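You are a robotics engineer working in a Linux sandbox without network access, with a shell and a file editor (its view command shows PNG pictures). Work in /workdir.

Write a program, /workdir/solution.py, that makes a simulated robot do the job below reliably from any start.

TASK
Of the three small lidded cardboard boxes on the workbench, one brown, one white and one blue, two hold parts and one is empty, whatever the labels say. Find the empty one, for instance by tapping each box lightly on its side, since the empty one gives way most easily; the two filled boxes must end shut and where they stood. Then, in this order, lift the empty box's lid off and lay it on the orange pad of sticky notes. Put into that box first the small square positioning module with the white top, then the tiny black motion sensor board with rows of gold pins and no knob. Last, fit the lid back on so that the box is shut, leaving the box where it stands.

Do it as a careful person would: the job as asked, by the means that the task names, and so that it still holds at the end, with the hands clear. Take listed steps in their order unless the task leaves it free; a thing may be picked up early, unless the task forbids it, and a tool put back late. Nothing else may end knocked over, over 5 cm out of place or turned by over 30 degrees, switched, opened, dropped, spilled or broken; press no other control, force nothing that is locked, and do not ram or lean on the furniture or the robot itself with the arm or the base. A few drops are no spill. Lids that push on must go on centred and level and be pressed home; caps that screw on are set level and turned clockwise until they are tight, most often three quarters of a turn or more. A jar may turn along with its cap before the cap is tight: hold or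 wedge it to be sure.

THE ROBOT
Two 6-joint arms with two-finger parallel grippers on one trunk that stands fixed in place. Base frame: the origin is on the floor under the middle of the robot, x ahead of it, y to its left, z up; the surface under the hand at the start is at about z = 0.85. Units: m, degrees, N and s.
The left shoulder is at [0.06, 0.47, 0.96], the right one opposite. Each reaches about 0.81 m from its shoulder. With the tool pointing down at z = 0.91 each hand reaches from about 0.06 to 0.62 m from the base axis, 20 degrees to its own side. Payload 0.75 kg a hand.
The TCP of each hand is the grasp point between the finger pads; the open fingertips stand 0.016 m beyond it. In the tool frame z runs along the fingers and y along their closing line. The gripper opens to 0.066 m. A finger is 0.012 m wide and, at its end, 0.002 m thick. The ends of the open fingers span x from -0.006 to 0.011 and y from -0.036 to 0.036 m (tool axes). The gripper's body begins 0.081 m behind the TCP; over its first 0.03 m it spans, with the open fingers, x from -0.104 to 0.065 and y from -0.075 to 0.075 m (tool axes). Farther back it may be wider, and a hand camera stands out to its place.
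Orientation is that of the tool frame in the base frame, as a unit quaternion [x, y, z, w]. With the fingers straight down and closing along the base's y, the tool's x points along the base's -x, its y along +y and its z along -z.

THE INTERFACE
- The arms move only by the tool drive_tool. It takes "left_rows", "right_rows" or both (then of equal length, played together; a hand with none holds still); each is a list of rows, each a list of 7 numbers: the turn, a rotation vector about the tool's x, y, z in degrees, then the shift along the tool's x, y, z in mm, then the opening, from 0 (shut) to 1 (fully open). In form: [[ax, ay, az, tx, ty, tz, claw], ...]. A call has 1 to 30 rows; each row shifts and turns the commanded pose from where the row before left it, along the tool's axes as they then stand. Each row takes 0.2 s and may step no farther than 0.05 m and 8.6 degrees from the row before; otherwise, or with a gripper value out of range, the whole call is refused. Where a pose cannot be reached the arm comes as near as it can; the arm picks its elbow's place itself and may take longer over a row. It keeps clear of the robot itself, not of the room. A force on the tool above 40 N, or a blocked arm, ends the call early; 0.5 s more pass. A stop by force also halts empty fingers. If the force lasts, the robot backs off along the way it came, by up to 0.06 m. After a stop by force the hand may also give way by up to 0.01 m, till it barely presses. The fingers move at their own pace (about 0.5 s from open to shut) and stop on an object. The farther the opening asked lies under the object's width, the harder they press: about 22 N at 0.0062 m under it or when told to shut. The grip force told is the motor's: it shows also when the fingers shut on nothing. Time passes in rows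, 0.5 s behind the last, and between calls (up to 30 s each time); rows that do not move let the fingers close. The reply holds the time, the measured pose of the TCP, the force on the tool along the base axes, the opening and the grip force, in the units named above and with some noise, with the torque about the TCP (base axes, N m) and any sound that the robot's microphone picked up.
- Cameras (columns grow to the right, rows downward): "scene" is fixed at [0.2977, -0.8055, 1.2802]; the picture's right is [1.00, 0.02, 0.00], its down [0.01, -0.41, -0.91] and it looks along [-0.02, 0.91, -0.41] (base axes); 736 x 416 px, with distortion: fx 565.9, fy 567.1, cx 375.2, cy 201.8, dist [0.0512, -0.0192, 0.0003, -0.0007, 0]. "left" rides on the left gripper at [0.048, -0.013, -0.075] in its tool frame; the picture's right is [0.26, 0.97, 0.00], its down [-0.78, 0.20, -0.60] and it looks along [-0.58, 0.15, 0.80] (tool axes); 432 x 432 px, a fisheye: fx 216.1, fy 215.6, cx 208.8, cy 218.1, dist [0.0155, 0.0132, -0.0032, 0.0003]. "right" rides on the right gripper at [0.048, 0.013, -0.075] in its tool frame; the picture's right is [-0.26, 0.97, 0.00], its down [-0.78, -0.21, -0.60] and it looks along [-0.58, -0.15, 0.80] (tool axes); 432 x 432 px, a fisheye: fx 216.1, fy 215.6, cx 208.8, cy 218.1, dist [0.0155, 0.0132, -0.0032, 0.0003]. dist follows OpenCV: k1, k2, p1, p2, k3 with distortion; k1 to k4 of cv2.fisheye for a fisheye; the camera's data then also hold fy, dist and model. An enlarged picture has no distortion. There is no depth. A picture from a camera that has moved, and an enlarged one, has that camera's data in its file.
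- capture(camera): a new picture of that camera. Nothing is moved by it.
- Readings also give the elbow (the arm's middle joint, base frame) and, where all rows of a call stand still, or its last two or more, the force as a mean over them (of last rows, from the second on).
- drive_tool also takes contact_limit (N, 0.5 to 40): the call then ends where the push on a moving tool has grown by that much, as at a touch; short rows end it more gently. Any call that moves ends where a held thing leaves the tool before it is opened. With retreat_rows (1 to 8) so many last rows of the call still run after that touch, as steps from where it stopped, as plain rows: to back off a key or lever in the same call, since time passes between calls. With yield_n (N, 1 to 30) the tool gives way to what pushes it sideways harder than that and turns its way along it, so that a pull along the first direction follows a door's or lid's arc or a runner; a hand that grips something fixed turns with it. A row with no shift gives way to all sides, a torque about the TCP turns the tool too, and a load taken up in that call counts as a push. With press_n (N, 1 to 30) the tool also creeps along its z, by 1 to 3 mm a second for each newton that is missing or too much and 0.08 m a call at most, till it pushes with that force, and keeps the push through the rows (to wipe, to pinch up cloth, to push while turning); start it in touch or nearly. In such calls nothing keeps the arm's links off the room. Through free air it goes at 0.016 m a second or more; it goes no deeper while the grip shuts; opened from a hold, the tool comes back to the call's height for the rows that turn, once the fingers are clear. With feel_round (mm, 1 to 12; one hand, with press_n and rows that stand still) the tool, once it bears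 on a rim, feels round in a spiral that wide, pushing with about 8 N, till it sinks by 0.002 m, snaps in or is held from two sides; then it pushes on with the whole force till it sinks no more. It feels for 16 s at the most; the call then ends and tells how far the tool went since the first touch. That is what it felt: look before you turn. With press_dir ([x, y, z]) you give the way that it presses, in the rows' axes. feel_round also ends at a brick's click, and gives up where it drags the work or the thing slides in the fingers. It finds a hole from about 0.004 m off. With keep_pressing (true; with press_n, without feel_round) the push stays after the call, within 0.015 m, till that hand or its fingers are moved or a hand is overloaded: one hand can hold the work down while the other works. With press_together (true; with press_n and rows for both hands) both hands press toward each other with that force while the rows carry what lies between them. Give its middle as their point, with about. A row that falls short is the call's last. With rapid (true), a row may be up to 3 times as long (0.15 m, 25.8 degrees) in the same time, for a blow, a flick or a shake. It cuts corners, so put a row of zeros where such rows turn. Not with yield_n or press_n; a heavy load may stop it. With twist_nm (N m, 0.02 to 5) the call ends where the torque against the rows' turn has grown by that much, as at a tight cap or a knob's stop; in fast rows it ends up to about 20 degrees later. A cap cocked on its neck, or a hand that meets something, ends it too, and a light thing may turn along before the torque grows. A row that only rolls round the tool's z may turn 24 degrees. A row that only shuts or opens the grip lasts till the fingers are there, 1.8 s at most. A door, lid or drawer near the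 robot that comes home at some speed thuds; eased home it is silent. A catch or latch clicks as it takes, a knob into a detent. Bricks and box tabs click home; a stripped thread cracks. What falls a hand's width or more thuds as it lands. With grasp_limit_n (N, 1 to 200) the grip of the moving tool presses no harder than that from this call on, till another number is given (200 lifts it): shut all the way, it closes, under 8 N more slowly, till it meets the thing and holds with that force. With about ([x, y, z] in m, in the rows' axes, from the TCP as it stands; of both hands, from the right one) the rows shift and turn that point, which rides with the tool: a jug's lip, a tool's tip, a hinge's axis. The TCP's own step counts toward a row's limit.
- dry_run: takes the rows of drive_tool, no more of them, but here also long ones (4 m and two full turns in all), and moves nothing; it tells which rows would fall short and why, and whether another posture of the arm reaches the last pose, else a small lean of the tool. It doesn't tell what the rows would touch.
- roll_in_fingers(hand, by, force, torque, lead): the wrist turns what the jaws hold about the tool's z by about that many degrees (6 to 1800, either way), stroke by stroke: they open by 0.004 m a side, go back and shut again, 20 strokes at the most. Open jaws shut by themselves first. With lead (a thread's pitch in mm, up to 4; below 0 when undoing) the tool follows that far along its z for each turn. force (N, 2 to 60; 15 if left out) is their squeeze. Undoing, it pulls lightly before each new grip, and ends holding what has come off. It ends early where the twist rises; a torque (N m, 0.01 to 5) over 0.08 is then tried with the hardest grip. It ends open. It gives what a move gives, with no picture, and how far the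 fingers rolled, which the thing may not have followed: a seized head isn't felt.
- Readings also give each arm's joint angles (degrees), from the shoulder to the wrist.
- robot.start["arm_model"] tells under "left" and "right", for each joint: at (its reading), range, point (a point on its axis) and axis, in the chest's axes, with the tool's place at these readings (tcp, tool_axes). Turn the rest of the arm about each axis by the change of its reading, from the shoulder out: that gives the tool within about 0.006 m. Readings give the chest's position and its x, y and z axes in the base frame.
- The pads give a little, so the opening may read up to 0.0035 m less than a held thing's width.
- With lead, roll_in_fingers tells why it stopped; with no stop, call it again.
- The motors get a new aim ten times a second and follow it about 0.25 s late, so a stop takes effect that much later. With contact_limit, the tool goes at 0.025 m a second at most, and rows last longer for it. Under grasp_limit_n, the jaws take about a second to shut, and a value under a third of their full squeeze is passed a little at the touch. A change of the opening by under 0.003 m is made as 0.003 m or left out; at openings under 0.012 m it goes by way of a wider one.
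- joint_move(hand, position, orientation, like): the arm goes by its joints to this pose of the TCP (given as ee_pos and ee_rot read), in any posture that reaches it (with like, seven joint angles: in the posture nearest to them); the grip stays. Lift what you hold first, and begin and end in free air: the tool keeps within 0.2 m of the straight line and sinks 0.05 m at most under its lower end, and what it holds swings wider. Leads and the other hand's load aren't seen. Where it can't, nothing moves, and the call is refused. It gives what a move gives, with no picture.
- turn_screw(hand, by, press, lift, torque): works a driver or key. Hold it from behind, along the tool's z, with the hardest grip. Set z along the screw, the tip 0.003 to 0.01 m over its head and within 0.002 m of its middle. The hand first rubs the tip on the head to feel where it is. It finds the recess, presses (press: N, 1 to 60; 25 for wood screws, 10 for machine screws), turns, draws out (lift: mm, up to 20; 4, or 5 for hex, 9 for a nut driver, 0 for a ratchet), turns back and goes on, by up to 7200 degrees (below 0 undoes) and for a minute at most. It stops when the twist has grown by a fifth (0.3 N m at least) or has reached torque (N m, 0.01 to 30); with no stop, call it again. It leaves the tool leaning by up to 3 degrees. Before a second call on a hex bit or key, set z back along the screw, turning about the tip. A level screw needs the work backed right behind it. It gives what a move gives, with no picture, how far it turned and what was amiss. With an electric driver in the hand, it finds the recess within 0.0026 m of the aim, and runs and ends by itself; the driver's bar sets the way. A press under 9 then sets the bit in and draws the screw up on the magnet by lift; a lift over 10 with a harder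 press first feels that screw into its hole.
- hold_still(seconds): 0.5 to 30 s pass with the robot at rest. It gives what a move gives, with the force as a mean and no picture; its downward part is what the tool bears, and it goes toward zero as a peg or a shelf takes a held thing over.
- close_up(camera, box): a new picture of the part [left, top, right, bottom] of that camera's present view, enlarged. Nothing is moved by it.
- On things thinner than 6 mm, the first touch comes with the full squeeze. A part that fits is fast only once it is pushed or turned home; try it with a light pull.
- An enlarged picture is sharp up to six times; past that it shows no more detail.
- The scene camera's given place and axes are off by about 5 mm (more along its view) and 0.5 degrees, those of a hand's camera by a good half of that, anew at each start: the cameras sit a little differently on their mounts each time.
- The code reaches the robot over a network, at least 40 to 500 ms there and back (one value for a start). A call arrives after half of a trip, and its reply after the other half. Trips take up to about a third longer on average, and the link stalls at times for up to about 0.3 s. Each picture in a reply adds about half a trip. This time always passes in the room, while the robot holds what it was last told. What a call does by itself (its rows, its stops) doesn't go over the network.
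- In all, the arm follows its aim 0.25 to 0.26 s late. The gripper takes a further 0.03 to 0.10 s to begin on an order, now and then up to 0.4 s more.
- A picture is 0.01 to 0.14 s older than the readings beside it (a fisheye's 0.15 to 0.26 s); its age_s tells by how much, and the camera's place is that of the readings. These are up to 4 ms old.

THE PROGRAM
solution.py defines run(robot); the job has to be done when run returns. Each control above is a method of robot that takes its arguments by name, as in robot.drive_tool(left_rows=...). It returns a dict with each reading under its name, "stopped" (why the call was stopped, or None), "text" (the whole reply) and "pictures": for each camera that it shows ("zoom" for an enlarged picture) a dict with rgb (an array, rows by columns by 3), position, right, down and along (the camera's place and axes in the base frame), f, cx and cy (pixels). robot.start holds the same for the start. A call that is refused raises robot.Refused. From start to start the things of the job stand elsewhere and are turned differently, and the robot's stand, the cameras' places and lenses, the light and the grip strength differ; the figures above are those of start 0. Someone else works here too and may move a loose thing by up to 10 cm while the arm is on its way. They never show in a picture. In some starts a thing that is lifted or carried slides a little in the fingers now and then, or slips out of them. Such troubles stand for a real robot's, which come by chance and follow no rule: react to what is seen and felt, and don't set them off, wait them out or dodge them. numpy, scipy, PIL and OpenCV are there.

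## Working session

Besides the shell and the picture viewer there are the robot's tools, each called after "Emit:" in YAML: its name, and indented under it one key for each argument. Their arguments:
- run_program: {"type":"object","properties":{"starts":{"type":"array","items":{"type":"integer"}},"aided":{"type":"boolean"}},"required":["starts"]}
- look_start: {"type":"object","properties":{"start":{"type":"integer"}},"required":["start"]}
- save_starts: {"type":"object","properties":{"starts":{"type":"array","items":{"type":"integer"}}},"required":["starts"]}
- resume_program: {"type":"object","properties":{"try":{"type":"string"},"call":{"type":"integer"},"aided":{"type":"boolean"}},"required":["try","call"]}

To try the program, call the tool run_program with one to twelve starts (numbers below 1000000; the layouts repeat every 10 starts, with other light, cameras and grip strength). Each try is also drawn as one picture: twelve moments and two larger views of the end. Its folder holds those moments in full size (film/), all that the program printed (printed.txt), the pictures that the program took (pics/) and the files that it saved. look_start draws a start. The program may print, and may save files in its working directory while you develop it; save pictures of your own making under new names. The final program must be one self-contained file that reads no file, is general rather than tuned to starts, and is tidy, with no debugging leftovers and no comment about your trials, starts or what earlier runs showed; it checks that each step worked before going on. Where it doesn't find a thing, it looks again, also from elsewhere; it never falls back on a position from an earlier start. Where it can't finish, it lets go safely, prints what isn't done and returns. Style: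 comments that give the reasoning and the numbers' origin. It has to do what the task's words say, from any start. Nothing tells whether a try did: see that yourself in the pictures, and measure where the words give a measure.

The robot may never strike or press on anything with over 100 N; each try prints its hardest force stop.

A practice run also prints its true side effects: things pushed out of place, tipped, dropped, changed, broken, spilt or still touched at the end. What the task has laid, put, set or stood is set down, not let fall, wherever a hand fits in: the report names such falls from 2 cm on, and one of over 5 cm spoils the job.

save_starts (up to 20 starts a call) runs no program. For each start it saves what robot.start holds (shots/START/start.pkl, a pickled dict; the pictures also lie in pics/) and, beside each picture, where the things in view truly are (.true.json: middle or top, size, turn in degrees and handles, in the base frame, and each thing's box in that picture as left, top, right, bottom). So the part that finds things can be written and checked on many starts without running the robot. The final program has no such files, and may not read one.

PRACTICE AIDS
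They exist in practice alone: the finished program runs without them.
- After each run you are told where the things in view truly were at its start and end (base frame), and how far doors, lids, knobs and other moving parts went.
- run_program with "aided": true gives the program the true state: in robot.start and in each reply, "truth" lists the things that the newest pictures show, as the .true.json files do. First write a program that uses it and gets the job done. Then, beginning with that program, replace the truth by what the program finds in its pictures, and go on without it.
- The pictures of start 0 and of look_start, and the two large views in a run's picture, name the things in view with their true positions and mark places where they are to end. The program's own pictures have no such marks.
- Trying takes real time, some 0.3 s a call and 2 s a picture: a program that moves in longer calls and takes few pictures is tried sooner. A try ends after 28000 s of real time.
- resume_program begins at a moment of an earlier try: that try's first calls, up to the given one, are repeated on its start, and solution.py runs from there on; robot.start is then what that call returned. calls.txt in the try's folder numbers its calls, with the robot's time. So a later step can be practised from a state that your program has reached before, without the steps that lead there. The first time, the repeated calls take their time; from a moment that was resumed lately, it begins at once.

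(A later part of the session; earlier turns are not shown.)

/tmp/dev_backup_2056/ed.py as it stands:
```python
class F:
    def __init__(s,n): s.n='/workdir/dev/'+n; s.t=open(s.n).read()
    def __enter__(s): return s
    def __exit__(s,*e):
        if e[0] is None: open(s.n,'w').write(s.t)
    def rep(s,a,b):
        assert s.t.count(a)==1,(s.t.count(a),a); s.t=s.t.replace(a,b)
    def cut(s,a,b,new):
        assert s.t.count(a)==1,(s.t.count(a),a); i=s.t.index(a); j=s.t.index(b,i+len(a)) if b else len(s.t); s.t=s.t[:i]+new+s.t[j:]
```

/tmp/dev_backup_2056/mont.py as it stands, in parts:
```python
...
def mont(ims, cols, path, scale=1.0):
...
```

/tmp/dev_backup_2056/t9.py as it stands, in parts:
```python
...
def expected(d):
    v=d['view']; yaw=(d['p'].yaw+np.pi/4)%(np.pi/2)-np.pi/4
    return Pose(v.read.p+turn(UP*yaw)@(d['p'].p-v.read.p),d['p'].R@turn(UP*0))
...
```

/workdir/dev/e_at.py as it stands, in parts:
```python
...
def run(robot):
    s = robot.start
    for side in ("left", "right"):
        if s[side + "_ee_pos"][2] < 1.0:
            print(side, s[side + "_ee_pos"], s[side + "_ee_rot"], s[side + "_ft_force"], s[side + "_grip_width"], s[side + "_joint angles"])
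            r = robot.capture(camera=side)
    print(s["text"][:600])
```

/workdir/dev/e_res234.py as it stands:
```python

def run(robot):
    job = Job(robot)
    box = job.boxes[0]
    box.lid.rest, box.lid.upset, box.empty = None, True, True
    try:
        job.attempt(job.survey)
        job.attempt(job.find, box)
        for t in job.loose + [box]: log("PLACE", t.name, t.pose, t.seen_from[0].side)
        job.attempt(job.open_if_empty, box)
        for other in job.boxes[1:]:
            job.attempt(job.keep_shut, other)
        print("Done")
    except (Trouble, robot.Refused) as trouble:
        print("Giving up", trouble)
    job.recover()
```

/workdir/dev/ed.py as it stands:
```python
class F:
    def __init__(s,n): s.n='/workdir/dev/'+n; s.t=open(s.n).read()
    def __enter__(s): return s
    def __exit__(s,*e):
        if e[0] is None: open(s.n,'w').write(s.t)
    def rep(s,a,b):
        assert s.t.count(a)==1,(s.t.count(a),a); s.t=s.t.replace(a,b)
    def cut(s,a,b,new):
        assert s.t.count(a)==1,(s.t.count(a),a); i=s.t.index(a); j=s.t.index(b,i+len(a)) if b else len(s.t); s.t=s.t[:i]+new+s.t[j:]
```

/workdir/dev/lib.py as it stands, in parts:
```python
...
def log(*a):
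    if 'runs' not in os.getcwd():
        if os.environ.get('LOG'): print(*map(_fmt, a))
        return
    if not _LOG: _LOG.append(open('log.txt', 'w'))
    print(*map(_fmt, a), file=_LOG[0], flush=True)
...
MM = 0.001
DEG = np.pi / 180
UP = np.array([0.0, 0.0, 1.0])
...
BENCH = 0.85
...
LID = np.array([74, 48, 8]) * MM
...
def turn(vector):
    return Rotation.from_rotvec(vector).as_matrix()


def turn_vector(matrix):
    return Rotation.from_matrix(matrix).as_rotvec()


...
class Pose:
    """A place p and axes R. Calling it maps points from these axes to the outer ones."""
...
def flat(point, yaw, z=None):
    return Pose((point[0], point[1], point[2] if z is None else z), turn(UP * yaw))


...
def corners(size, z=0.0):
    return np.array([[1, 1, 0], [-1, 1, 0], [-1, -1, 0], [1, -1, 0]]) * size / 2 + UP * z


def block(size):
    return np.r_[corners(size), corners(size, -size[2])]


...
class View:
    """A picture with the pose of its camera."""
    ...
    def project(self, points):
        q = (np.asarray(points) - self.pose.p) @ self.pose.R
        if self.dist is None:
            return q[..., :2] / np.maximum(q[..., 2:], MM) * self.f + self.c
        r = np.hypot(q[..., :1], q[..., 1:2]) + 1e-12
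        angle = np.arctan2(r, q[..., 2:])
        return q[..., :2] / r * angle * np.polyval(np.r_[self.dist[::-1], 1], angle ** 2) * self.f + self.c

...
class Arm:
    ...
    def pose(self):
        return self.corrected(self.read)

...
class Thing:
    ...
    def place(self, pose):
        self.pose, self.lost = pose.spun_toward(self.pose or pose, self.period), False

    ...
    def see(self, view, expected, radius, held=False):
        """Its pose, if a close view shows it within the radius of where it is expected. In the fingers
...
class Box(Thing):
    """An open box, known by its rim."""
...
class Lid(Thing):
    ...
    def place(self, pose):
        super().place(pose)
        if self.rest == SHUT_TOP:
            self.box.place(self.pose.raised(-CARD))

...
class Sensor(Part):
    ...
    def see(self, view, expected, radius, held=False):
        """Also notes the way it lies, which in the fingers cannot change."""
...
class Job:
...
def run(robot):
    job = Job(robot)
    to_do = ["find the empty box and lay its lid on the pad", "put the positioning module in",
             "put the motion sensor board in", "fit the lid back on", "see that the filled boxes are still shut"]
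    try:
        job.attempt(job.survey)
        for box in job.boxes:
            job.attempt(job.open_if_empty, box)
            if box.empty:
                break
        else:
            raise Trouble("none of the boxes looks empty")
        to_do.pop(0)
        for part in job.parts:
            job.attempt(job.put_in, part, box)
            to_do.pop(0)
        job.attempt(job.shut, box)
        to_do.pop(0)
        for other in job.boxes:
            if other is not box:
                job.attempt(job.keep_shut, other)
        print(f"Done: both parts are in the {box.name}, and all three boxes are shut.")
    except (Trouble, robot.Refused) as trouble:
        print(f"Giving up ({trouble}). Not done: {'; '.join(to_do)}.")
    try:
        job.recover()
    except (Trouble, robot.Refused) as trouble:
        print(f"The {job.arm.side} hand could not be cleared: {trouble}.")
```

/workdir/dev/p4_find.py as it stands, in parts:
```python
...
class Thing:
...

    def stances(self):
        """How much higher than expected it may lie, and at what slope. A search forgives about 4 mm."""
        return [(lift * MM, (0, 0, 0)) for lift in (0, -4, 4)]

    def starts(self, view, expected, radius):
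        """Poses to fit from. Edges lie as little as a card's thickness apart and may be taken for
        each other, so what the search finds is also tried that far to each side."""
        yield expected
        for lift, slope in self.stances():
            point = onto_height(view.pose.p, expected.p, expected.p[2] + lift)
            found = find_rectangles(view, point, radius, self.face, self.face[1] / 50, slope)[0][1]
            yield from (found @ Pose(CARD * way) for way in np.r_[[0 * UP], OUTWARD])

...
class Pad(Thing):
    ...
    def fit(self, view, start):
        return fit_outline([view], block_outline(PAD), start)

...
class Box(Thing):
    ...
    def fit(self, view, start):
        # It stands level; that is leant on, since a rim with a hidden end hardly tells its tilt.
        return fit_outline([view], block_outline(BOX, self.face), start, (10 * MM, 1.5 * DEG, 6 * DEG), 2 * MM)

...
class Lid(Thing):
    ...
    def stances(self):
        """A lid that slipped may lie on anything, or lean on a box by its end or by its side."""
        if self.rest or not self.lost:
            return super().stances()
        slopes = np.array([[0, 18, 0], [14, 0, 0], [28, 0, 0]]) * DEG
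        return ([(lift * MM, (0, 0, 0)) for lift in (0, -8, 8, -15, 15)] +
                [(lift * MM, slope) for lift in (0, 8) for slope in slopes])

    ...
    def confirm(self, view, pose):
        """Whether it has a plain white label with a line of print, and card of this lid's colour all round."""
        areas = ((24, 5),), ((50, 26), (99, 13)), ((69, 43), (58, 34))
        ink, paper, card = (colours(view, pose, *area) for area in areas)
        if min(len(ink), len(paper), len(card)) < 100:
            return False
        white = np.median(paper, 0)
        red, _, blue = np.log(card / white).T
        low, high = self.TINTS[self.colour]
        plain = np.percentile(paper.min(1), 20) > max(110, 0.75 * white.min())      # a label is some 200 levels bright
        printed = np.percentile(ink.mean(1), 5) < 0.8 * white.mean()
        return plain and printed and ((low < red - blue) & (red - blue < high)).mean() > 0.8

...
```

```bash
cd /workdir/dev && head -20 e_at.py; python3 - <<'E'
from ed import F
with F('e_res234.py') as f:
    f.rep('''    job = Job(robot)
''','''    for side in ("left", "right"):
        robot.start.setdefault("pictures", {})[side] = robot.capture(camera=side)["pictures"][side]
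    job = Job(robot)
''')
E
cat lib.py e_res234.py > ../solution.py
```

```text
import numpy as np, cv2
def run(robot):
    s = robot.start
    for side in ("left", "right"):
        if s[side + "_ee_pos"][2] < 1.0:
            print(side, s[side + "_ee_pos"], s[side + "_ee_rot"], s[side + "_ft_force"], s[side + "_grip_width"], s[side + "_joint angles"])
            r = robot.capture(camera=side)
    print(s["text"][:600])
```

Emit:
resume_program:
  try: "065_start234"
  call: 89

```text
start 234: the program crashed; ended at 1777 s after 883 calls; force stops 0; side effects: none; picture: runs/067_start234/film.png
truly, at the start (base frame, m): box lid middle [0.38, 0.111, 0.869], turned -90.0 degrees; sticky notes middle [0.315, -0.007, 0.855], turned -66.0 degrees; positioning module middle [0.406, 0.225, 0.853], turned 170.0 degrees; parts box middle [0.38, 0.111, 0.861], turned -90.0 degrees; motion sensor board middle [0.399, -0.03, 0.856], turned -120.0 degrees; box lid middle [0.25, 0.111, 0.869], turned -90.0 degrees; box lid middle [0.28, 0.271, 0.869], turned -90.0 degrees; parts box middle [0.25, 0.111, 0.861], turned -90.0 degrees; parts box middle [0.28, 0.271, 0.861], turned -90.0 degrees; encoder knob middle [0.509, -0.081, 0.875], turned to 0.0 degrees (shut 0.0, open 360.0); red lead middle [0.503, 0.045, 0.865]; display module middle [0.513, -0.034, 0.854], turned -88.0 degrees; black lead middle [0.499, -0.133, 0.864]; rotary encoder middle [0.513, -0.081, 0.859], turned -87.0 degrees; probe lead middle [0.542, 0.424, 0.857]; charger board middle [0.516, -0.06, 0.854], turned -89.0 degrees
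truly, at the end (base frame, m): 
truly, parts that move: encoder knob turns from 0 (shut) to 360 (open) degrees: 0 at the start, 0 to 0 on the way, 0 at the end; solder spool turns from 0 (shut) to 360 (open) degrees: -0 at the start, -0 to -0 on the way, -0 at the end; minus contact spring slides from 0 (shut) to 2 (open) mm: -0 at the start, -0 to -0 on the way, -0 at the end; servo tester switch turns from -12 (shut) to 12 (open) degrees: -12 at the start, -12 to -12 on the way, -12 at the end; servo tester dial turns from -90 (shut) to 90 (open) degrees: 0 at the start, 0 to 0 on the way, 0 at the end; meter dial turns from -60 (shut) to 60 (open) degrees: -60 at the start, -60 to -60 on the way, -60 at the end; servo horn turns from 0 (shut) to 90 (open) degrees: -0 at the start, -0 to -0 on the way, -0 at the end; hot plate switch turns from -12 (shut) to 12 (open) degrees: -12 at the start, -12 to -12 on the way, -12 at the end
Traceback (most recent call last):
  File "solution.py", line 1549, in run
    for t in job.loose + [box]: log("PLACE", t.name, t.pose, t.seen_from[0].side)
                                                             ~~~~~~~~~~~^^^
TypeError: 'NoneType' object is not subscriptable
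```

```bash
cd /workdir/runs/067_start234; grep -E "^  note .*<|^STEP|^PLACE|^TROUBLE|^calib|^roll" log.txt | cut -c1-170 | head -30
```

```text
STEP survey 165.60
calibrated left True [ 0.7  0.5 -5.1]
  note blue lid <[243.8 103.6 879.3] yaw 91.9 tilt [1.9 1.4]> left level [ 2.4 -0.1] rise -2.79
  note blue lid <[247.  112.4 874.1] yaw 92.8 tilt [-0.6 -0. ]> left level [1.8 0.1] rise -3.57
  note blue lid <[247.  109.5 873.1] yaw 92.7 tilt [ 0.5 -0.6]> left level [ 2.  -0.6] rise -3.04
roll left 3.68
calibrated right True [-3.7 -0.5 -0.9]
  note blue lid <[249.8 103.2 872.8] yaw 89.4 tilt [1.2 1.2]> right level [-0.5 -1.6] rise -2.59
  note blue lid <[253.3 108.  868.6] yaw 89.2 tilt [0.2 0. ]> right level [-0.7 -1.7] rise 1.89
  note blue lid <[254.2 107.1 871.5] yaw 88.5 tilt [-1.  -0.2]> right level [ 0.3 -1.3] rise 3.90
roll right -1.37
  note white lid <[311.2  53.3 865.6] yaw 41.9 tilt [-3.2  9.2]> left level [ 2.  -0.6] rise -3.04
  note brown lid <[285.8 272.8 871.9] yaw 88.3 tilt [-0.2  0.7]> left level [2.3 0. ] rise -4.57
  note positioning module <[410.1 227.5 852.3] yaw 79.0 tilt [0. 0.]> left level [2.3 0. ] rise -4.57
  note motion sensor board <[394.4 -27.  862.4] yaw -30.4 tilt [0. 0.]> left level [2.3 0. ] rise -4.57
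STEP find white box 1762.70
  note white box <[382.2 113.5 869.9] yaw 88.3 tilt [-0.2 -0.1]> left level [2.  0.1] rise -2.86
PLACE white lid <[311.2  53.3 865.6] yaw 41.9 tilt [-3.2  9.2]> left
PLACE blue lid <[253.3 107.5 873. ] yaw 89.7 tilt [0. 0.]> right
PLACE brown lid <[285.2 275.1 873. ] yaw 88.3 tilt [0. 0.]> left
```

```bash
cd /workdir/dev && python3 - <<'E'
from ed import F
with F('e_res234.py') as f:
    f.rep('''    try:
''','''    job.pad.place(flat([.315, -.007, .86], -66 * DEG))
    try:
''')
    f.rep(''', t.seen_from[0].side)''',''', t.seen_from and t.seen_from[0].side)''')
E
cat lib.py e_res234.py > ../solution.py
```

```text
(no output)
```

Emit:
resume_program:
  try: "065_start234"
  call: 89

```text
start 234: the program ran to its end; ended at 514 s after 199 calls; force stops 0; side effects: none; picture: runs/068_start234/film.png
truly, at the start (base frame, m): box lid middle [0.38, 0.111, 0.869], turned -90.0 degrees; sticky notes middle [0.315, -0.007, 0.855], turned -66.0 degrees; positioning module middle [0.406, 0.225, 0.853], turned 170.0 degrees; parts box middle [0.38, 0.111, 0.861], turned -90.0 degrees; motion sensor board middle [0.399, -0.03, 0.856], turned -120.0 degrees; box lid middle [0.25, 0.111, 0.869], turned -90.0 degrees; box lid middle [0.28, 0.271, 0.869], turned -90.0 degrees; parts box middle [0.25, 0.111, 0.861], turned -90.0 degrees; parts box middle [0.28, 0.271, 0.861], turned -90.0 degrees; encoder knob middle [0.509, -0.081, 0.875], turned to 0.0 degrees (shut 0.0, open 360.0); red lead middle [0.503, 0.045, 0.865]; display module middle [0.513, -0.034, 0.854], turned -88.0 degrees; black lead middle [0.499, -0.133, 0.864]; rotary encoder middle [0.513, -0.081, 0.859], turned -87.0 degrees; probe lead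 middle [0.542, 0.424, 0.857]; charger board middle [0.516, -0.06, 0.854], turned -89.0 degrees
truly, at the end (base frame, m): box lid middle [0.314, -0.007, 0.864], turned -156.0 degrees; sticky notes middle [0.315, -0.007, 0.855], turned -66.0 degrees; positioning module middle [0.406, 0.225, 0.853], turned 170.0 degrees; parts box middle [0.38, 0.111, 0.861], turned -90.0 degrees; motion sensor board middle [0.399, -0.03, 0.856], turned -120.0 degrees; box lid middle [0.28, 0.271, 0.869], turned -90.0 degrees; parts box middle [0.28, 0.271, 0.861], turned -90.0 degrees; probe lead middle [0.542, 0.424, 0.857]; brass tip cleaner middle [0.56, -0.61, 0.863], turned -90.0 degrees; soldering iron middle [0.629, -0.525, 0.891], turned 0.0 degrees; probe lead middle [0.61, 0.395, 0.86]; box lid middle [0.25, 0.111, 0.869], turned -90.0 degrees; parts box middle [0.25, 0.111, 0.861], turned -90.0 degrees; header board middle [0.63, -0.395, 0.858], turned -90.0 degrees; iron cord middle [0.552, -0.682, 0.857]; solder spool middle [0.57, -0.705, 0.888], turned to -0.0 degrees (shut 0.0, open 360.0)
truly, parts that move: encoder knob turns from 0 (shut) to 360 (open) degrees: 0 at the start, 0 to 0 on the way, 0 at the end; solder spool turns from 0 (shut) to 360 (open) degrees: -0 at the start, -0 to -0 on the way, -0 at the end; servo tester switch turns from -12 (shut) to 12 (open) degrees: -12 at the start, -12 to -12 on the way, -12 at the end; servo tester dial turns from -90 (shut) to 90 (open) degrees: 0 at the start, 0 to 0 on the way, 0 at the end
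Trouble: the left hand stays 6 mm off its aim.
Trouble: there is no way to get at the white lid.
Done
```

```bash
cd /workdir/runs/068_start234; grep -E "^  note .*<|^STEP|^PLACE|^TROUBLE|^calib|^roll|^plan|^push|^check|^gripped|^shift" log.txt | cut -c1-170 | tail -n +12
```

```text
  note white lid <[311.4  53.6 865.3] yaw 41.8 tilt [-3.3  9. ]> left level [ 2.  -0.6] rise -3.16
  note brown lid <[286.4 273.1 871.7] yaw 88.2 tilt [-0.2  0.6]> left level [2.2 0. ] rise -4.09
  note positioning module <[410.6 227.2 852. ] yaw 79.0 tilt [0. 0.]> left level [2.2 0. ] rise -4.09
  note motion sensor board <[394.6 -27.3 861.8] yaw -30.5 tilt [0. 0.]> left level [2.2 0. ] rise -4.09
STEP find white box 286.20
  note white box <[380.5 113.3 868.2] yaw 88.3 tilt [-0.4 -0.5]> left level [ 1.6 -0.1] rise -0.49
PLACE white lid <[311.4  53.6 865.3] yaw 41.8 tilt [-3.3  9. ]> left
PLACE blue lid <[252.9 107.5 873. ] yaw 89.9 tilt [0. 0.]> right
PLACE brown lid <[285.8 275.  873. ] yaw 88.2 tilt [0. 0.]> left
PLACE pad of sticky notes <[315.  -7. 860.] yaw -66.0 tilt [0. 0.]> None
PLACE positioning module <[410.6 227.2 852. ] yaw 79.0 tilt [0. 0.]> left
PLACE motion sensor board <[394.6 -27.3 861.8] yaw -30.5 tilt [0. 0.]> left
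PLACE white box <[379.2 111.7 871.5] yaw 88.3 tilt [0. 0.]> left
STEP open_if_empty white box 300.80
plan white lid 53.06 left <[311.7  53.  861.3] yaw -142.5 tilt [-15.1 -24.2]> 5.51
  note white lid <[308.8  35.3 845.7] yaw 41.3 tilt [ 2.4 14.4]> left level [ 1.6 -0.1] rise -0.49
  note white lid <[310.9  39.5 846.8] yaw 43.4 tilt [-4.2  9.6]> left level [ 1.6 -0.1] rise -0.49
TROUBLE the left hand stays 6 mm off its aim
STEP open_if_empty white box 339.60
plan white lid 247.88 left <[311.3  38.6 841.3] yaw -136.6 tilt [ 4.2 -9.6]> -17.24
TROUBLE there is no way to get at the white lid
STEP open_if_empty white box 355.00
  note white lid <[309.8  53.6 868.3] yaw 41.9 tilt [-2.8  9.1]> left level [ 1.6 -0.1] rise -0.49
plan white lid 54.90 left <[310.1  52.8 863.5] yaw -140.0 tilt [ -6.5 -17.1]> 2.89
  note white lid <[312.6  50.2 869.6] yaw 43.0 tilt [-3.4 10. ]> left level [ 1.6 -0.1] rise -0.49
  note white lid <[313.2  50.7 869.2] yaw 43.0 tilt [-3.6 10.8]> left level [ 1.6 -0.1] rise -0.49
gripped white lid 47.70 <[-0.   0.  -3.4] yaw 180.0 tilt [12.3 -0.2]>
  note pad of sticky notes <[313.5  -7.4 863.7] yaw -66.4 tilt [0.1 1.1]> left level [2.3 0.7] rise -2.83
  note white lid <[314.1  -7.  870.3] yaw 23.5 tilt [0.3 0.1]> left level [2.3 0.7] rise -2.83
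check white lid <[ 0.4 -0.6  2.3] yaw -0.1 tilt [ 0.3 -0.1]> 2.53
  note white lid <[314.1  -7.  870.3] yaw 23.5 tilt [0.3 0.1]> left level [2.6 0.6] rise -5.15
STEP keep_shut blue box 463.60
  note blue lid <[252.4 106.5 873.2] yaw 88.7 tilt [ 0.9 -0.1]> right level [ 0.4 -1.4] rise 3.64
check blue lid <[-1.   0.6  0.2] yaw -1.1 tilt [-0.1 -0.9]> 0.67
  note blue lid <[252.4 106.5 873.2] yaw 88.7 tilt [ 0.9 -0.1]> right level [-0.5 -1.5] rise 2.84
STEP keep_shut brown box 480.20
  note brown lid <[285.5 274.9 872.4] yaw 88.3 tilt [ 0.  -0.1]> left level [2.2 0. ] rise -4.09
check brown lid <[-0.   0.3 -0.6] yaw 0.1 tilt [-0.1 -0. ]> 0.65
  note brown lid <[285.5 274.9 872.4] yaw 88.3 tilt [ 0.  -0.1]> left level [ 2.2 -0.1] rise -3.09
```

```bash
cd /workdir/runs/068_start234; awk '/^STEP open_if_empty/{c++} c==1' log.txt | grep -E "fit|view|note" | cut -c1-130 | head -50; cd /workdir/dev; cat p2_vision.py; ls *.py | tr '\n' ' '
```

```text
  view 36 look white lid
    fit white lid <[312.9  46.7 861.1] yaw 35.2 tilt [19.1  1.9]> 0.62
    fit white lid <[311.9  51.5 868.9] yaw 43.4 tilt [11.6 -6.3]> 0.66
    fit white lid <[312.   51.3 868.3] yaw 43.4 tilt [11.4 -6.1]> 0.66
    fit white lid <[313.7  49.6 863.8] yaw 37.2 tilt [21.3 10.4]> 0.64
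    fit white lid <[311.9  51.5 868.9] yaw 43.4 tilt [11.6 -6.3]> 0.67
    fit white lid <[311.9  51.5 868.9] yaw 43.4 tilt [11.6 -6.3]> 0.66
    fit white lid <[308.8  35.3 845.7] yaw 41.3 tilt [ 2.4 14.4]> 0.73
    fit white lid <[305.7  39.3 851.3] yaw 44.1 tilt [-7.   8.9]> 0.69
    fit white lid <[306.   38.1 849.6] yaw 44.3 tilt [-6.7 10.2]> 0.72
    fit white lid <[308.8  35.3 845.7] yaw 41.3 tilt [ 2.4 14.4]> 0.73
    fit white lid <[308.8  35.3 845.7] yaw 41.3 tilt [ 2.4 14.4]> 0.73
    fit white lid <[311.7  49.  862.5] yaw 36.4 tilt [15.   5.5]> 0.68
    fit white lid <[310.8  50.9 863.8] yaw 37.5 tilt [11.   7.8]> 0.70
    fit white lid <[311.7  49.1 862.6] yaw 36.4 tilt [14.9  5.4]> 0.61
    fit white lid <[313.4  49.7 863.4] yaw 37.1 tilt [22.9  9. ]> 0.62
    fit white lid <[311.8  49.  862.5] yaw 36.3 tilt [15.2  5.3]> 0.60
  note white lid <[308.8  35.3 845.7] yaw 41.3 tilt [ 2.4 14.4]> left level [ 1.6 -0.1] rise -0.49
  view 37 look white lid
    fit white lid <[305.7  35.  848.7] yaw 43.3 tilt [-5.3 12.3]> 0.50
    fit white lid <[310.9  39.5 846.9] yaw 43.4 tilt [-4.2  9.7]> 0.74
    fit white lid <[310.9  39.5 846.9] yaw 43.4 tilt [-4.2  9.7]> 0.74
    fit white lid <[310.9  39.5 846.8] yaw 43.4 tilt [-4.2  9.7]> 0.74
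    fit white lid <[310.9  39.5 846.8] yaw 43.4 tilt [-4.2  9.7]> 0.74
    fit white lid <[310.9  39.5 846.9] yaw 43.4 tilt [-4.2  9.7]> 0.74
    fit white lid <[310.9  39.5 846.8] yaw 43.4 tilt [-4.2  9.6]> 0.75
    fit white lid <[310.9  39.5 846.8] yaw 43.4 tilt [-4.2  9.6]> 0.74
    fit white lid <[310.9  39.5 846.8] yaw 43.4 tilt [-4.2  9.6]> 0.75
    fit white lid <[310.9  39.5 846.8] yaw 43.4 tilt [-4.2  9.6]> 0.75
    fit white lid <[310.9  39.5 846.8] yaw 43.4 tilt [-4.2  9.6]> 0.75
    fit white lid <[310.9  39.6 846.9] yaw 43.4 tilt [-4.2  9.8]> 0.74
    fit white lid <[310.9  39.6 846.9] yaw 43.4 tilt [-4.2  9.8]> 0.74
    fit white lid <[310.9  39.6 846.9] yaw 43.4 tilt [-4.2  9.8]> 0.74
    fit white lid <[310.9  39.6 846.9] yaw 43.4 tilt [-4.2  9.8]> 0.74
    fit white lid <[310.9  39.6 846.9] yaw 43.4 tilt [-4.2  9.8]> 0.74
  note white lid <[310.9  39.5 846.8] yaw 43.4 tilt [-4.2  9.6]> left level [ 1.6 -0.1] rise -0.49
# ---------------------------------------------------------------- measuring in pictures

class View:
    """A picture with the pose of its camera."""

    def __init__(self, picture, pose):
        self.rgb = picture["rgb"].astype(np.float32)
        self.pose = pose
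        self.f = np.array([picture["f"], picture.get("fy", picture["f"])])
        self.c = np.array([picture["cx"], picture["cy"]])
        self.dist = np.array(picture["dist"]) if picture.get("model") == "fisheye" else None
        self.hidden = np.zeros(self.rgb.shape[:2], np.uint8)
        if self.dist is not None:       # a fisheye's picture is black from about 1.1 rad off its axis
            self.hidden = cv2.circle(self.hidden + 1, self.c.astype(int).tolist(), int(1.1 * self.f[0]), 0, -1)

    def project(self, points):
        q = (np.asarray(points) - self.pose.p) @ self.pose.R
        if self.dist is None:
            return q[..., :2] / np.maximum(q[..., 2:], MM) * self.f + self.c
        r = np.hypot(q[..., :1], q[..., 1:2]) + 1e-12
        angle = np.arctan2(r, q[..., 2:])
        return q[..., :2] / r * angle * np.polyval(np.r_[self.dist[::-1], 1], angle ** 2) * self.f + self.c

    def pixel_size(self, point):
        """What a pixel covers across the line of sight. A flat picture is stretched toward its edges."""
        sight = point - self.pose.p
        stretch = max(0.2, unit(sight) @ self.pose.R[:, 2]) ** -1.5 if self.dist is None else 1
        return np.linalg.norm(sight) / self.f[0] / stretch

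    def sample(self, uv, image=None):
        image = self.rgb if image is None else image
        grid = uv.reshape(-1, uv.shape[-2], 2).astype(np.float32)
        values = cv2.remap(image, grid, None, cv2.INTER_LINEAR, borderMode=cv2.BORDER_REPLICATE)
        return values.reshape(uv.shape[:-1] + image.shape[2:])

    def hide(self, points):
        """Marks the outline of a convex body, a finger or what it holds, as not to be looked at."""
        hull = cv2.convexHull(np.clip(self.project(points), -9999, 9999).astype(np.int32))
        cv2.fillConvexPoly(self.hidden, hull, 1)
        cv2.polylines(self.hidden, [hull], True, 1, 7)

    def shows(self, uv):
        inside = (uv > 2).all(-1) & (uv < np.array(self.hidden.shape[::-1]) - 3).all(-1)
        index = np.where(inside[..., None], uv, 0).round().astype(int)
        return inside & (self.hidden[index[..., 1], index[..., 0]] == 0)


class Plan:
    """A view redrawn as seen squarely from above the x-y plane of a pose, columns along its x."""

    def __init__(self, view, pose, half, pitch):
        across, down = (np.arange(-n, n + 1) * pitch for n in np.round(np.ones(2) * half / pitch))
        self.local = np.stack(np.meshgrid(across, down), -1)
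        self.points = pose.p + self.local @ pose.R[:, :2].T
        uv = view.project(self.points)
        blur = max(0.1, 0.4 * pitch / view.pixel_size(pose.p))    # so that no detail falls between samples
        self.rgb, self.shown = view.sample(uv, cv2.GaussianBlur(view.rgb, (0, 0), blur)), view.shows(uv)


def onto_height(eye, point, height):
    """Where the line of sight through a point is at a given height."""
    return eye + (point - eye) * (height - eye[2]) / (point[2] - eye[2])


def peaks(score, spacing, count):
    """The highest places of a map, at least `spacing` pixels apart, as (value, (row, column))."""
    score = np.array(score, np.float32)
    for _ in range(count):
        _, value, _, (column, row) = cv2.minMaxLoc(score)
        yield value, (row, column)
        cv2.circle(score, (column, row), int(spacing), 0, -1)


def find_rectangles(view, centre, radius, size, pitch, slope=(0, 0, 0), count=1):
    """The best places for a rectangle within a radius of a point and at its height, as (score from
    0 to 1, pose). The slope is a rotation vector in the rectangle's axes.

    A side scores by how steadily the colour steps across it, however faint the step, since brown
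    card and orange paper differ little from the wood. All four sides have to score, which the
    wood's grain, running one way only, does not."""
    length, width = size[:2] / pitch
    found = []
    for yaw in np.arange(0, 360 if any(slope) else 90 if length == width else 180, 5) * DEG:
        plane = flat(centre, yaw) @ Pose(R=turn(slope))
        plan = Plan(view, plane, radius + size[:2] / 2 + 3 * pitch, pitch)
        rgb, shown = cv2.GaussianBlur(plan.rgb, (0, 0), 0.8), cv2.erode(plan.shown.astype(np.float32), np.ones((5, 5)))
        score = np.linalg.norm(plan.local, axis=2) < radius
        for axis, across, along in ((1, length, width), (0, width, length)):
            step = np.gradient(rgb, axis=axis)
            # Steps well over the picture's grain, some 3 grey levels, all count alike.
            step *= (shown / (np.linalg.norm(step, axis=2) + 3))[..., None]
            line = np.roll((int(0.45 * along) * 2 + 1, 1), axis).tolist()
            side = np.linalg.norm(cv2.blur(step, line), axis=2) / np.maximum(cv2.blur(shown, line), 0.5)
            score = score * np.roll(side, round(across / 2), axis) * np.roll(side, -round(across / 2), axis)
        found += [(value ** 0.25, Pose(onto_height(view.pose.p, plan.points[index], centre[2]), plane.R))
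                  for value, index in peaks(score, width, count)]
    best = []
    for score, pose in sorted(found, key=lambda entry: -entry[0]):
        if all(apart(pose.p, other.p) > size[1] for _, other in best):
            best.append((score, pose))
    return best[:count]


def trace_edges(view, edges, reach, pixel):
    """Looks for parallel edges within reach of where they are expected, all shifted alike so that
    none is taken for its neighbour. Returns points on them, for each the normal of the plane through
    the camera in which it was found, and the strength of the step there (0 where none was found)."""
    count, along = 24, edges[:, 1:] - edges[:, :1]
    points = edges[:, :1] + along * np.linspace(0.07, 0.93, count)[:, None]
    across = unit(np.cross(along, points - view.pose.p))
    shown = view.shows(view.project(points))

    # The colour's slope across the edges, in steps of half a pixel.
    half = max(3, int(np.ceil(2 * reach / pixel)))
    steps = np.arange(-half - 8, half + 9) * pixel / 2
    line = points[:, :, None] + across[:, :, None] * steps[:, None]
    profile = sum(view.sample(view.project(line + k * pixel * unit(along)[:, None])) for k in (-1.2, 0, 1.2)) / 3
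    slope = 2 * gaussian_filter1d(profile, 1.8, axis=2, order=1)
    slope *= (view.shows(view.project(line)) & shown[..., None])[..., None]

    # The straight line along which the colour steps most, with a slight liking for the nearer.
    ends = np.arange(-half, half + 1, 1 + half // 12)
    first, last = (grid.ravel() for grid in np.meshgrid(ends, ends))
    index = np.rint(np.linspace(first, last, count, axis=1)).astype(int) + half + 8
    step = slope[:, np.arange(count), index].sum(2) / np.maximum(shown.sum(1), 6)[:, None, None]
    best = (np.sqrt(np.linalg.norm(step, axis=2)).sum(0) * (1 - 0.08 * (first ** 2 + last ** 2) / half ** 2)).argmax()

    # At each point, the peak of that same step, from a parabola through three samples.
    nearby = slope[:, np.arange(count)[:, None], index[best][:, None] + np.arange(-4, 5)]
    response = np.einsum("epsc,ec->eps", nearby, unit(step[:, best] + 1e-6))
    peak = response[..., 1:-1].argmax(2) + 1
    a, b, c = (np.take_along_axis(response, peak[..., None] + k, 2)[..., 0] for k in (-1, 0, 1))
    offset = steps[index[best]] + (peak - 4 + np.clip((a - c) / (2 * (a - 2 * b + c) - 1e-6), -1, 1)) * pixel / 2
    normal = unit(np.cross(along, points + across * offset[..., None] - view.pose.p))
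    return points[shown], normal[shown], np.where((b > 1.5) & (b >= a) & (b >= c), b, 0)[shown]


def fit_outline(views, outline, pose, doubt=(10 * MM, 6 * DEG, 6 * DEG), reach=3 * MM):
    """Fits a body's edges to views from one place, starting from a pose that is right to about `reach`.

    outline(eye, pixel size, last stage) gives the edges that show, in groups of parallel ones; doubt
    tells how far the pose may be off in place, tilt and spin. Returns the pose and its quality: the
    share of the edges that was found within a pixel of it, less a little for what they are off."""
    start, doubt, eye = pose, np.repeat(doubt, (3, 2, 1)), views[0].pose.p
    pixel = np.mean([view.pixel_size(pose.p) for view in views])
    for reach in (reach, reach, 0.4 * reach, 0, 0):
        groups = outline(pose.inverse()(eye), pixel, not reach)
        groups = groups if reach else [[edge] for group in groups for edge in group]
        traced = [trace_edges(view, pose(np.array(group)), reach, pixel) for view in views for group in groups]
        points, normal, strength = (np.concatenate(part) for part in zip(*traced))
        if (strength > 0).sum() < 20:
            return pose, 0.0
        points, normal = pose.inverse()(points), normal / pixel
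        for spread in (8, 4, 2, 1, 0.7, 0.5, 0.5):      # in pixels; points far beyond it hardly count
            error = ((pose(points) - eye) * normal).sum(1)
            slopes = np.c_[normal, np.cross(pose(points) - pose.p, normal)].T
            weighted = slopes * np.minimum(strength / 8, 1) / (1 + (error / spread) ** 2)
            pose = pose.moved(-np.linalg.solve(weighted @ slopes.T + np.diag(doubt ** -2),
                                               weighted @ error + start.to(pose) / doubt ** 2))
    return pose, float(((abs(error) < 1) * (strength > 0) * (1 - 0.3 * error ** 2)).mean())


OUTWARD = np.array([[0, 1, 0], [-1, 0, 0], [0, -1, 0], [1, 0, 0]])     # of the four sides()


def block_outline(size, inner=None, merged=False):
    """The edges of a block's top, and of a rectangle on it. The foot of a side face, blurred by its
    shadow, serves only to tell the top edge from it; under three pixels apart the two count as one.
    Where the sides are `merged` with the top, being as bright, only their feet show."""
    def outline(eye, pixel, last):
        groups = []
        for k, (top, foot) in enumerate(zip(sides(size), sides(size, -size[2]))):
            height = size[2] * OUTWARD[k] @ unit(eye - top.mean(0)) / pixel
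            if height > 0 and merged:
                group = [foot]
            elif 0 < height < 3:
                group = [(top + foot) / 2]
            else:
                group = [top] if height <= 0 or last else [top, foot]
            groups.append(group + ([] if inner is None else [sides(inner)[k]]))
        return groups
    return outline

a1.py a2.py a3.py a4.py a5.py a6.py ch.py core.py e_at.py e_back.py e_ctl.py e_drop.py e_fit.py e_fit2.py e_flip.py e_order.py e_peek.py e_play.py e_res234.py e_step.py e_step2.py e_step3.py e_step4.py ed.py ex.py ex2.py final.py final_056.py final_057.py final_065.py j.py j2.py j3.py j4.py j5.py j6.py last.py last2.py lay.py lib.py lib_old.py mont.py ov.py p0_dev.py p1_geometry.py p2_vision.py p3_arm.py p4_find.py p5_job.py show.py t1.py t10.py t11.py t12.py t13.py t14.py t15.py t16.py t17.py t18.py t19.py t2.py t20.py t21.py t22.py t23.py t24.py t25.py t26.py t27.py t28.py t29.py t3.py t30.py t31.py t32.py t33.py t34.py t35.py t36.py t37.py t38.py t39.py t4.py t40.py t41.py t42.py t43.py t44.py t45.py t46.py t47.py t48.py t5.py t6.py t7.py t8.py t9.py tidy.py v.py x.py 
```

```bash
cd /workdir/dev; cat show.py; cat mont.py; ls ../runs/068_start234/views | sed -n 34,46p; cat t48.py | head -30
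```

```text
import sys; sys.path.insert(0,'/workdir/dev')
from ex2 import *; from mont import mont
import glob
def im(path):
    v=load(path)['view']; i=v.rgb[...,::-1].astype(np.uint8).copy()
    cs,_=cv2.findContours(v.hidden,cv2.RETR_LIST,cv2.CHAIN_APPROX_NONE); cv2.drawContours(i,cs,-1,(0,255,0),1)
    cv2.putText(i,path.split('start')[-1][:-4],(3,14),0,.5,(0,0,255),1); return i
if __name__=='__main__':
    mont([im(p) for g in sys.argv[4:] for p in sorted(glob.glob(g))],int(sys.argv[2]),sys.argv[1],float(sys.argv[3]))
import cv2, numpy as np, sys
def mont(ims, cols, path, scale=1.0):
    h=max(i.shape[0] for i in ims); w=max(i.shape[1] for i in ims)
    rows=(len(ims)+cols-1)//cols
    M=np.zeros((rows*h,cols*w,3),np.uint8)
    for k,i in enumerate(ims):
        if i.ndim==2: i=cv2.cvtColor(i,cv2.COLOR_GRAY2BGR)
        M[(k//cols)*h:(k//cols)*h+i.shape[0],(k%cols)*w:(k%cols)*w+i.shape[1]]=i
    if scale!=1: M=cv2.resize(M,None,fx=scale,fy=scale,interpolation=cv2.INTER_AREA if scale<1 else cv2.INTER_CUBIC)
    cv2.imwrite(path,M)
if __name__=='__main__':
    mont([cv2.imread(p) for p in sys.argv[4:]],int(sys.argv[2]),sys.argv[1],float(sys.argv[3]))
034_scan_white_box.pk
035_scan_white_box.pk
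036_look_white_lid.pk
037_look_white_lid.pk
038_wide.pk
039_scan_white_lid.pk
040_look_white_lid.pk
041_look_white_lid.pk
042_held_white_lid.pk
043_held_white_lid.pk
044_look_pad_of_sticky_notes.pk
045_look_white_lid.pk
046_look_blue_lid.pk
# lid's first place against the rim at the first fitting
import re,glob,sys,numpy as np
out=[]
for run in sorted(glob.glob('/workdir/runs/0*')):
    if not 36<=int(run.split('/')[-1][:3])<=59: continue
    try: L=open(run+'/log.txt').read().split('\n')
    except: continue
    P=lambda l:np.array(re.search(r'<\[(.*?)\] yaw (\S+)',l)[1].split()+[re.search(r'yaw (\S+)',l)[1]],float)
    g=next((n for n,l in enumerate(L) if l.startswith('gripped white lid')),None)
    a=next((n for n,l in enumerate(L) if l.startswith('  again white box')),None)
    if g and a:
        p=[l for l in L[:g] if l.startswith('  note white lid')][-1]; q=[l for l in L[:a+4] if l.startswith('  note white box')][-1]
        d=P(q)-P(p); out.append((round(np.hypot(*d[:2]),1),round((d[3]+90)%180-90,1),('left' in p)==('left' in q)))
print(sorted((float(a),float(b),c) for a,b,c in out)[::-1][:14],len(out))
```

```bash
cd /workdir/dev; cat > vw.py <<'E'
# helpers: load kept views; draw poses
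import pickle,sys,glob,cv2,numpy as np
import lib; from lib import *
from mont import mont
def unpack(d): return {a:(Pose(b[1],b[2]) if isinstance(b,tuple) and len(b)==3 and isinstance(b[0],str) else b) for a,b in d.items()}
def load(path):
    d,k=pickle.load(open(path,'rb')); v=View.__new__(View); v.__dict__.update(unpack(d)); v.rgb=v.rgb.astype(np.float32); return v,unpack(k)
def draw(v,poses,size=LID,S=640):
    i=v.rgb[...,::-1].astype(np.uint8).copy()
    cs,_=cv2.findContours(v.hidden,cv2.RETR_LIST,cv2.CHAIN_APPROX_NONE); cv2.drawContours(i,cs,-1,(0,255,0),1)
    for p,c in poses:
        if p is None: continue
        for z in (0,-size[2]): cv2.polylines(i,[(v.project(p(corners(size,z)))*8).astype(np.int32)],True,c,1,cv2.LINE_AA,3)
    s=S/max(i.shape[:2]); return cv2.resize(i,None,fx=s,fy=s,interpolation=cv2.INTER_AREA)
E
python3 - <<'E'
from vw import *
ims=[]
for n in (36,37,40):
    v,k=load(glob.glob(f'/workdir/runs/068_start234/views/{n:03d}*')[0])
    lid=Box('white').lid; lid.rest=None; lid.lost=False
    p=lid.see(v,k['expected'],(20 if n!=37 else 8)*MM)
    ims.append(draw(v,[],S=520)); ims.append(draw(v,[(k['expected'],(255,0,0)),(p,(0,0,255))],S=520))
mont(ims[::2]+ims[1::2],3,'m1.png')
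E
```

```text
(no output)
```

View /workdir/dev/m1.png

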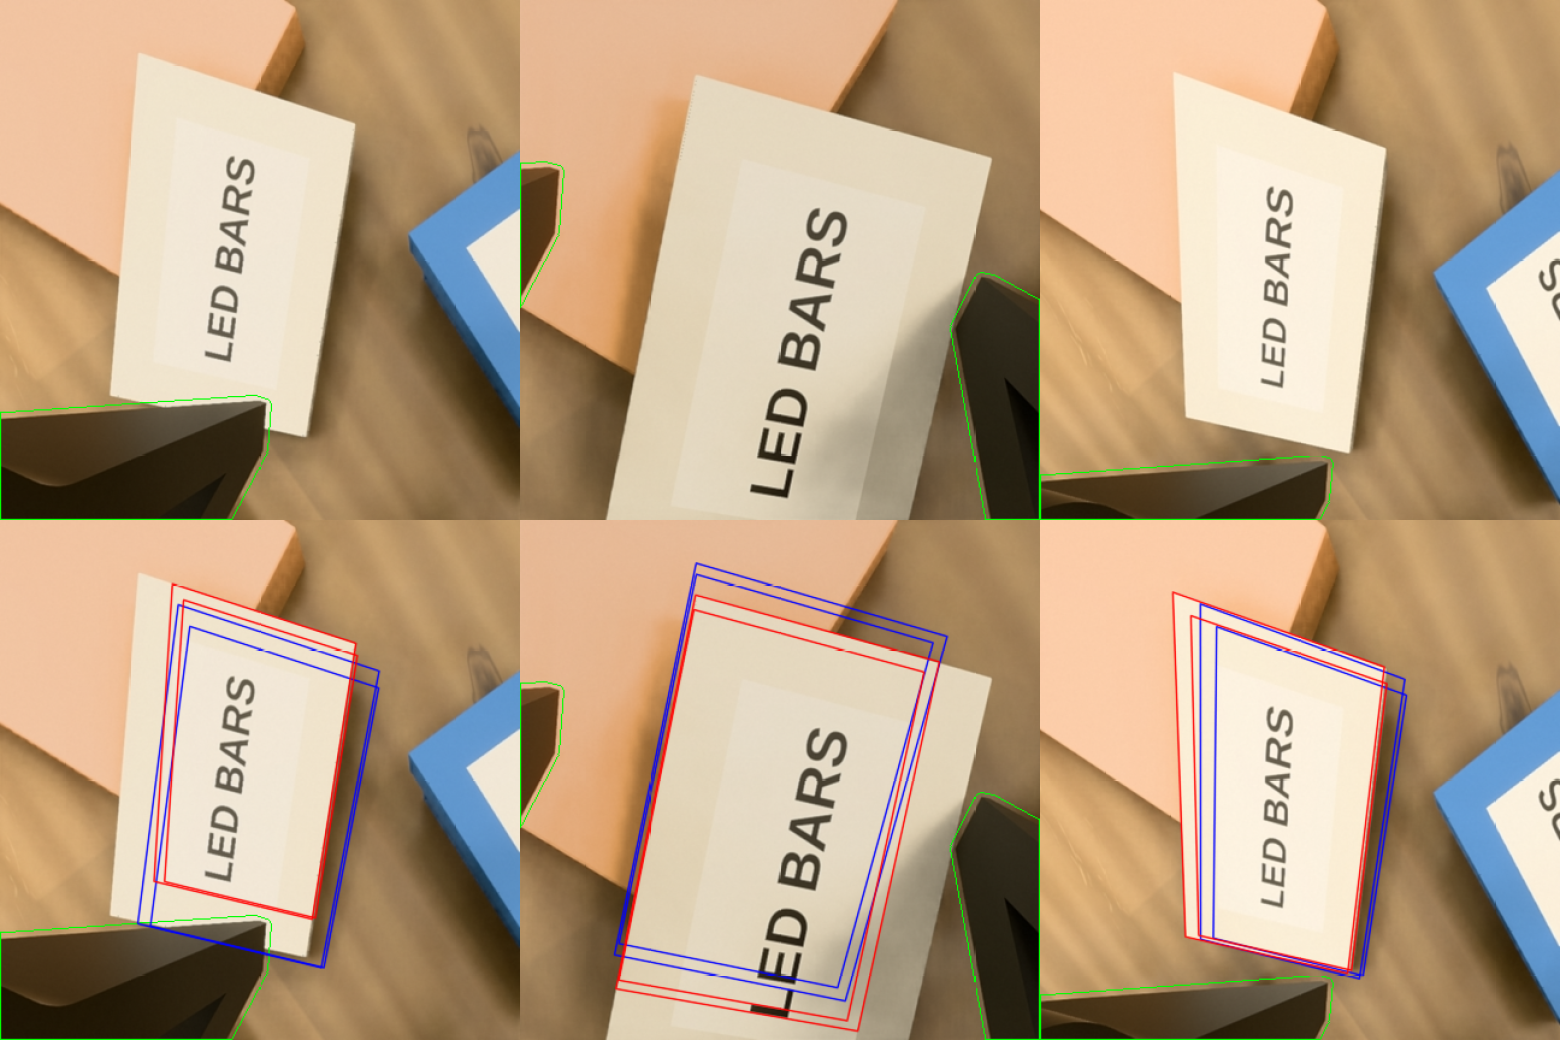

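```bash
cd /workdir/dev; cp lib.py lib_old.py; python3 - <<'E'
import re,glob,numpy as np
from lib import *
out=[]
for run in sorted(glob.glob('/workdir/runs/0*')):
    if int(run.split('/')[-1][:3])<36: continue
    try: L=open(run+'/log.txt').read().split('\n')
    except: continue
    for l in L:
        m=re.match(r'  note (\w+) lid <\[(.*?)\] yaw (\S+) tilt \[(.*?)\]',l)
        if not m: continue
        p=np.array(m[2].split(),float)*MM; t=np.array(m[4].split(),float)*DEG
        n=np.r_[t,np.sqrt(1-t@t)]; ax=np.cross(UP,n)
        P=Pose(p,turn(ax/max(1e-9,np.linalg.norm(ax))*np.arccos(n[2]))@turn(UP*float(m[3])*DEG))
        low=(P(block(LID))[:,2].min()-BENCH)/MM
        if low<5: out.append((round(low,1),round(P.tilt/DEG),run[-12:]))
out.sort(); print(len(out)); print([(float(a),b,c) for a,b,c in out[:24]])
E
nproc; ls /workdir/runs/*/views/*look_*_lid.pk | wc -l;  ls /workdir/runs/*/views/*held_*_lid.pk | wc -l
```

```text
51
[(-23.2, 15, '068_start234'), (-17.5, 11, '068_start234'), (-14.6, 22, '043_start151'), (-4.1, 6, '/039_start25'), (-3.6, 9, '/054_start31'), (-2.6, 10, '/043_start21'), (-2.1, 7, 's/038_start5'), (-1.8, 7, 's/038_start5'), (-1.8, 8, 's/038_start5'), (-1.7, 0, 's/038_start5'), (-1.5, 12, '/039_start28'), (-1.4, 12, '/039_start28'), (-1.1, 8, '/054_start31'), (-0.9, 1, '064_start207'), (-0.7, 1, 's/038_start5'), (-0.7, 10, '/043_start21'), (-0.4, 1, '/039_start29'), (-0.3, 9, '/036_start11'), (-0.1, 1, '/039_start29'), (-0.1, 1, '/054_start39'), (-0.1, 1, 's/038_start5'), (0.0, 1, 's/038_start5'), (0.2, 0, '/054_start39'), (0.2, 11, '/043_start21')]
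2
1537
1100
```

```bash
cd /workdir/dev; python3 - <<'E'
from ed import F
with F('p4_find.py') as f:
    f.rep('''    def stances(self):
        """How much higher than expected it may lie, and at what slope. A search forgives about 4 mm."""
''','''    def stances(self, expected):
        """How much higher than expected it may lie, and at what slope. A search forgives about 4 mm."""
''')
    f.rep('for lift, slope in self.stances():','for lift, slope in self.stances(expected):')
    f.rep('''    def stances(self):
        """A lid that slipped may lie on anything, or lean on a box by its end or by its side."""
        if self.rest or not self.lost:
            return super().stances()
''','''    def stances(self, expected):
        """A lid that slipped may lie on anything, or lean on a box by its end or by its side. Once it
        is found, it most likely keeps its slope."""
        if self.rest or not self.lost:
            level, slope = super().stances(expected), turn_vector(flat(expected.p, expected.yaw).R.T @ expected.R)
            return [(lift, slope) for lift, _ in level if expected.tilt > 4 * DEG] + level
''')
    f.rep('''        """Whether it has a plain white label with a line of print, and card of this lid's colour all round."""
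''','''        """Whether it has a plain white label with a line of print, and card of this lid's colour all round.
        An outline that takes the label's edges for the lid's is too small, and seems to lie in the bench."""
''')
    f.rep('''        if min(len(ink), len(paper), len(card)) < 100:
''','''        if min(len(ink), len(paper), len(card)) < 100 or pose(block(LID))[:, 2].min() < BENCH - 10 * MM:
''')
E
cat p[0-9]_*.py > lib.py
cat > t49.py <<'E'
# old against new Lid.see on kept views whose expected pose slopes
import sys,glob,pickle,numpy as np,lib_old
from vw import *
from multiprocessing import Pool
def one(path):
    try: v,k=load(path)
    except Exception as e: return None
    if 'expected' not in k or not isinstance(k['expected'],Pose): return None
    e=k['expected']; held='held' in path
    if e.tilt<4*DEG: return None
    if held and hash(path)%4: return None
    col=path.split('_')[-2]; res=[]
    r=8*MM if held or np.linalg.norm(v.pose.p-e.p)<.135 else 20*MM
    for m in (lib_old,lib):
        lid=m.Box(col).lid; lid.rest=None; lid.lost=False
        E=m.Pose(e.p,e.R); p=lid.see(v,E,r,held); q=lid.fit(v,p)[1] if p else 0
        res.append((p and Pose(p.p,p.R),q))
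    return path,e,res
if __name__=='__main__':
    fs=[f for f in sorted(glob.glob('/workdir/runs/*/views/*_lid.pk')) if ('look' in f or 'held' in f) and int(f.split('/')[3][:3])>=36]
    with Pool(2) as P: R=[r for r in P.map(one,fs,8) if r]
    print(len(R))
    for path,e,((a,qa),(b,qb)) in R:
        d=np.linalg.norm(a.p-b.p)/MM if a and b else (0 if not a and not b else 99)
        if d>1.5: print(path[14:-3],f'd {d:.1f} q {qa:.2f} {qb:.2f}','old',a and (a.p-e.p)/MM,'new',b and (b.p-e.p)/MM)
    print('missed',sum(not r[2][0][0] for r in R),sum(not r[2][1][0] for r in R))
E
time OMP_NUM_THREADS=1 timeout 570 python3 t49.py
```

```text
43
068_start234/views/036_look_white_lid d 29.9 q 0.73 1.00 old [ -2.6 -18.3 -19.6] new [ 2.4 -3.8  6.1]
068_start234/views/037_look_white_lid d 99.0 q 0.74 0.00 old [2.1 4.2 1.1] new None
missed 0 1
real	0m24.597s
user	0m43.338s
sys	0m0.564s
```

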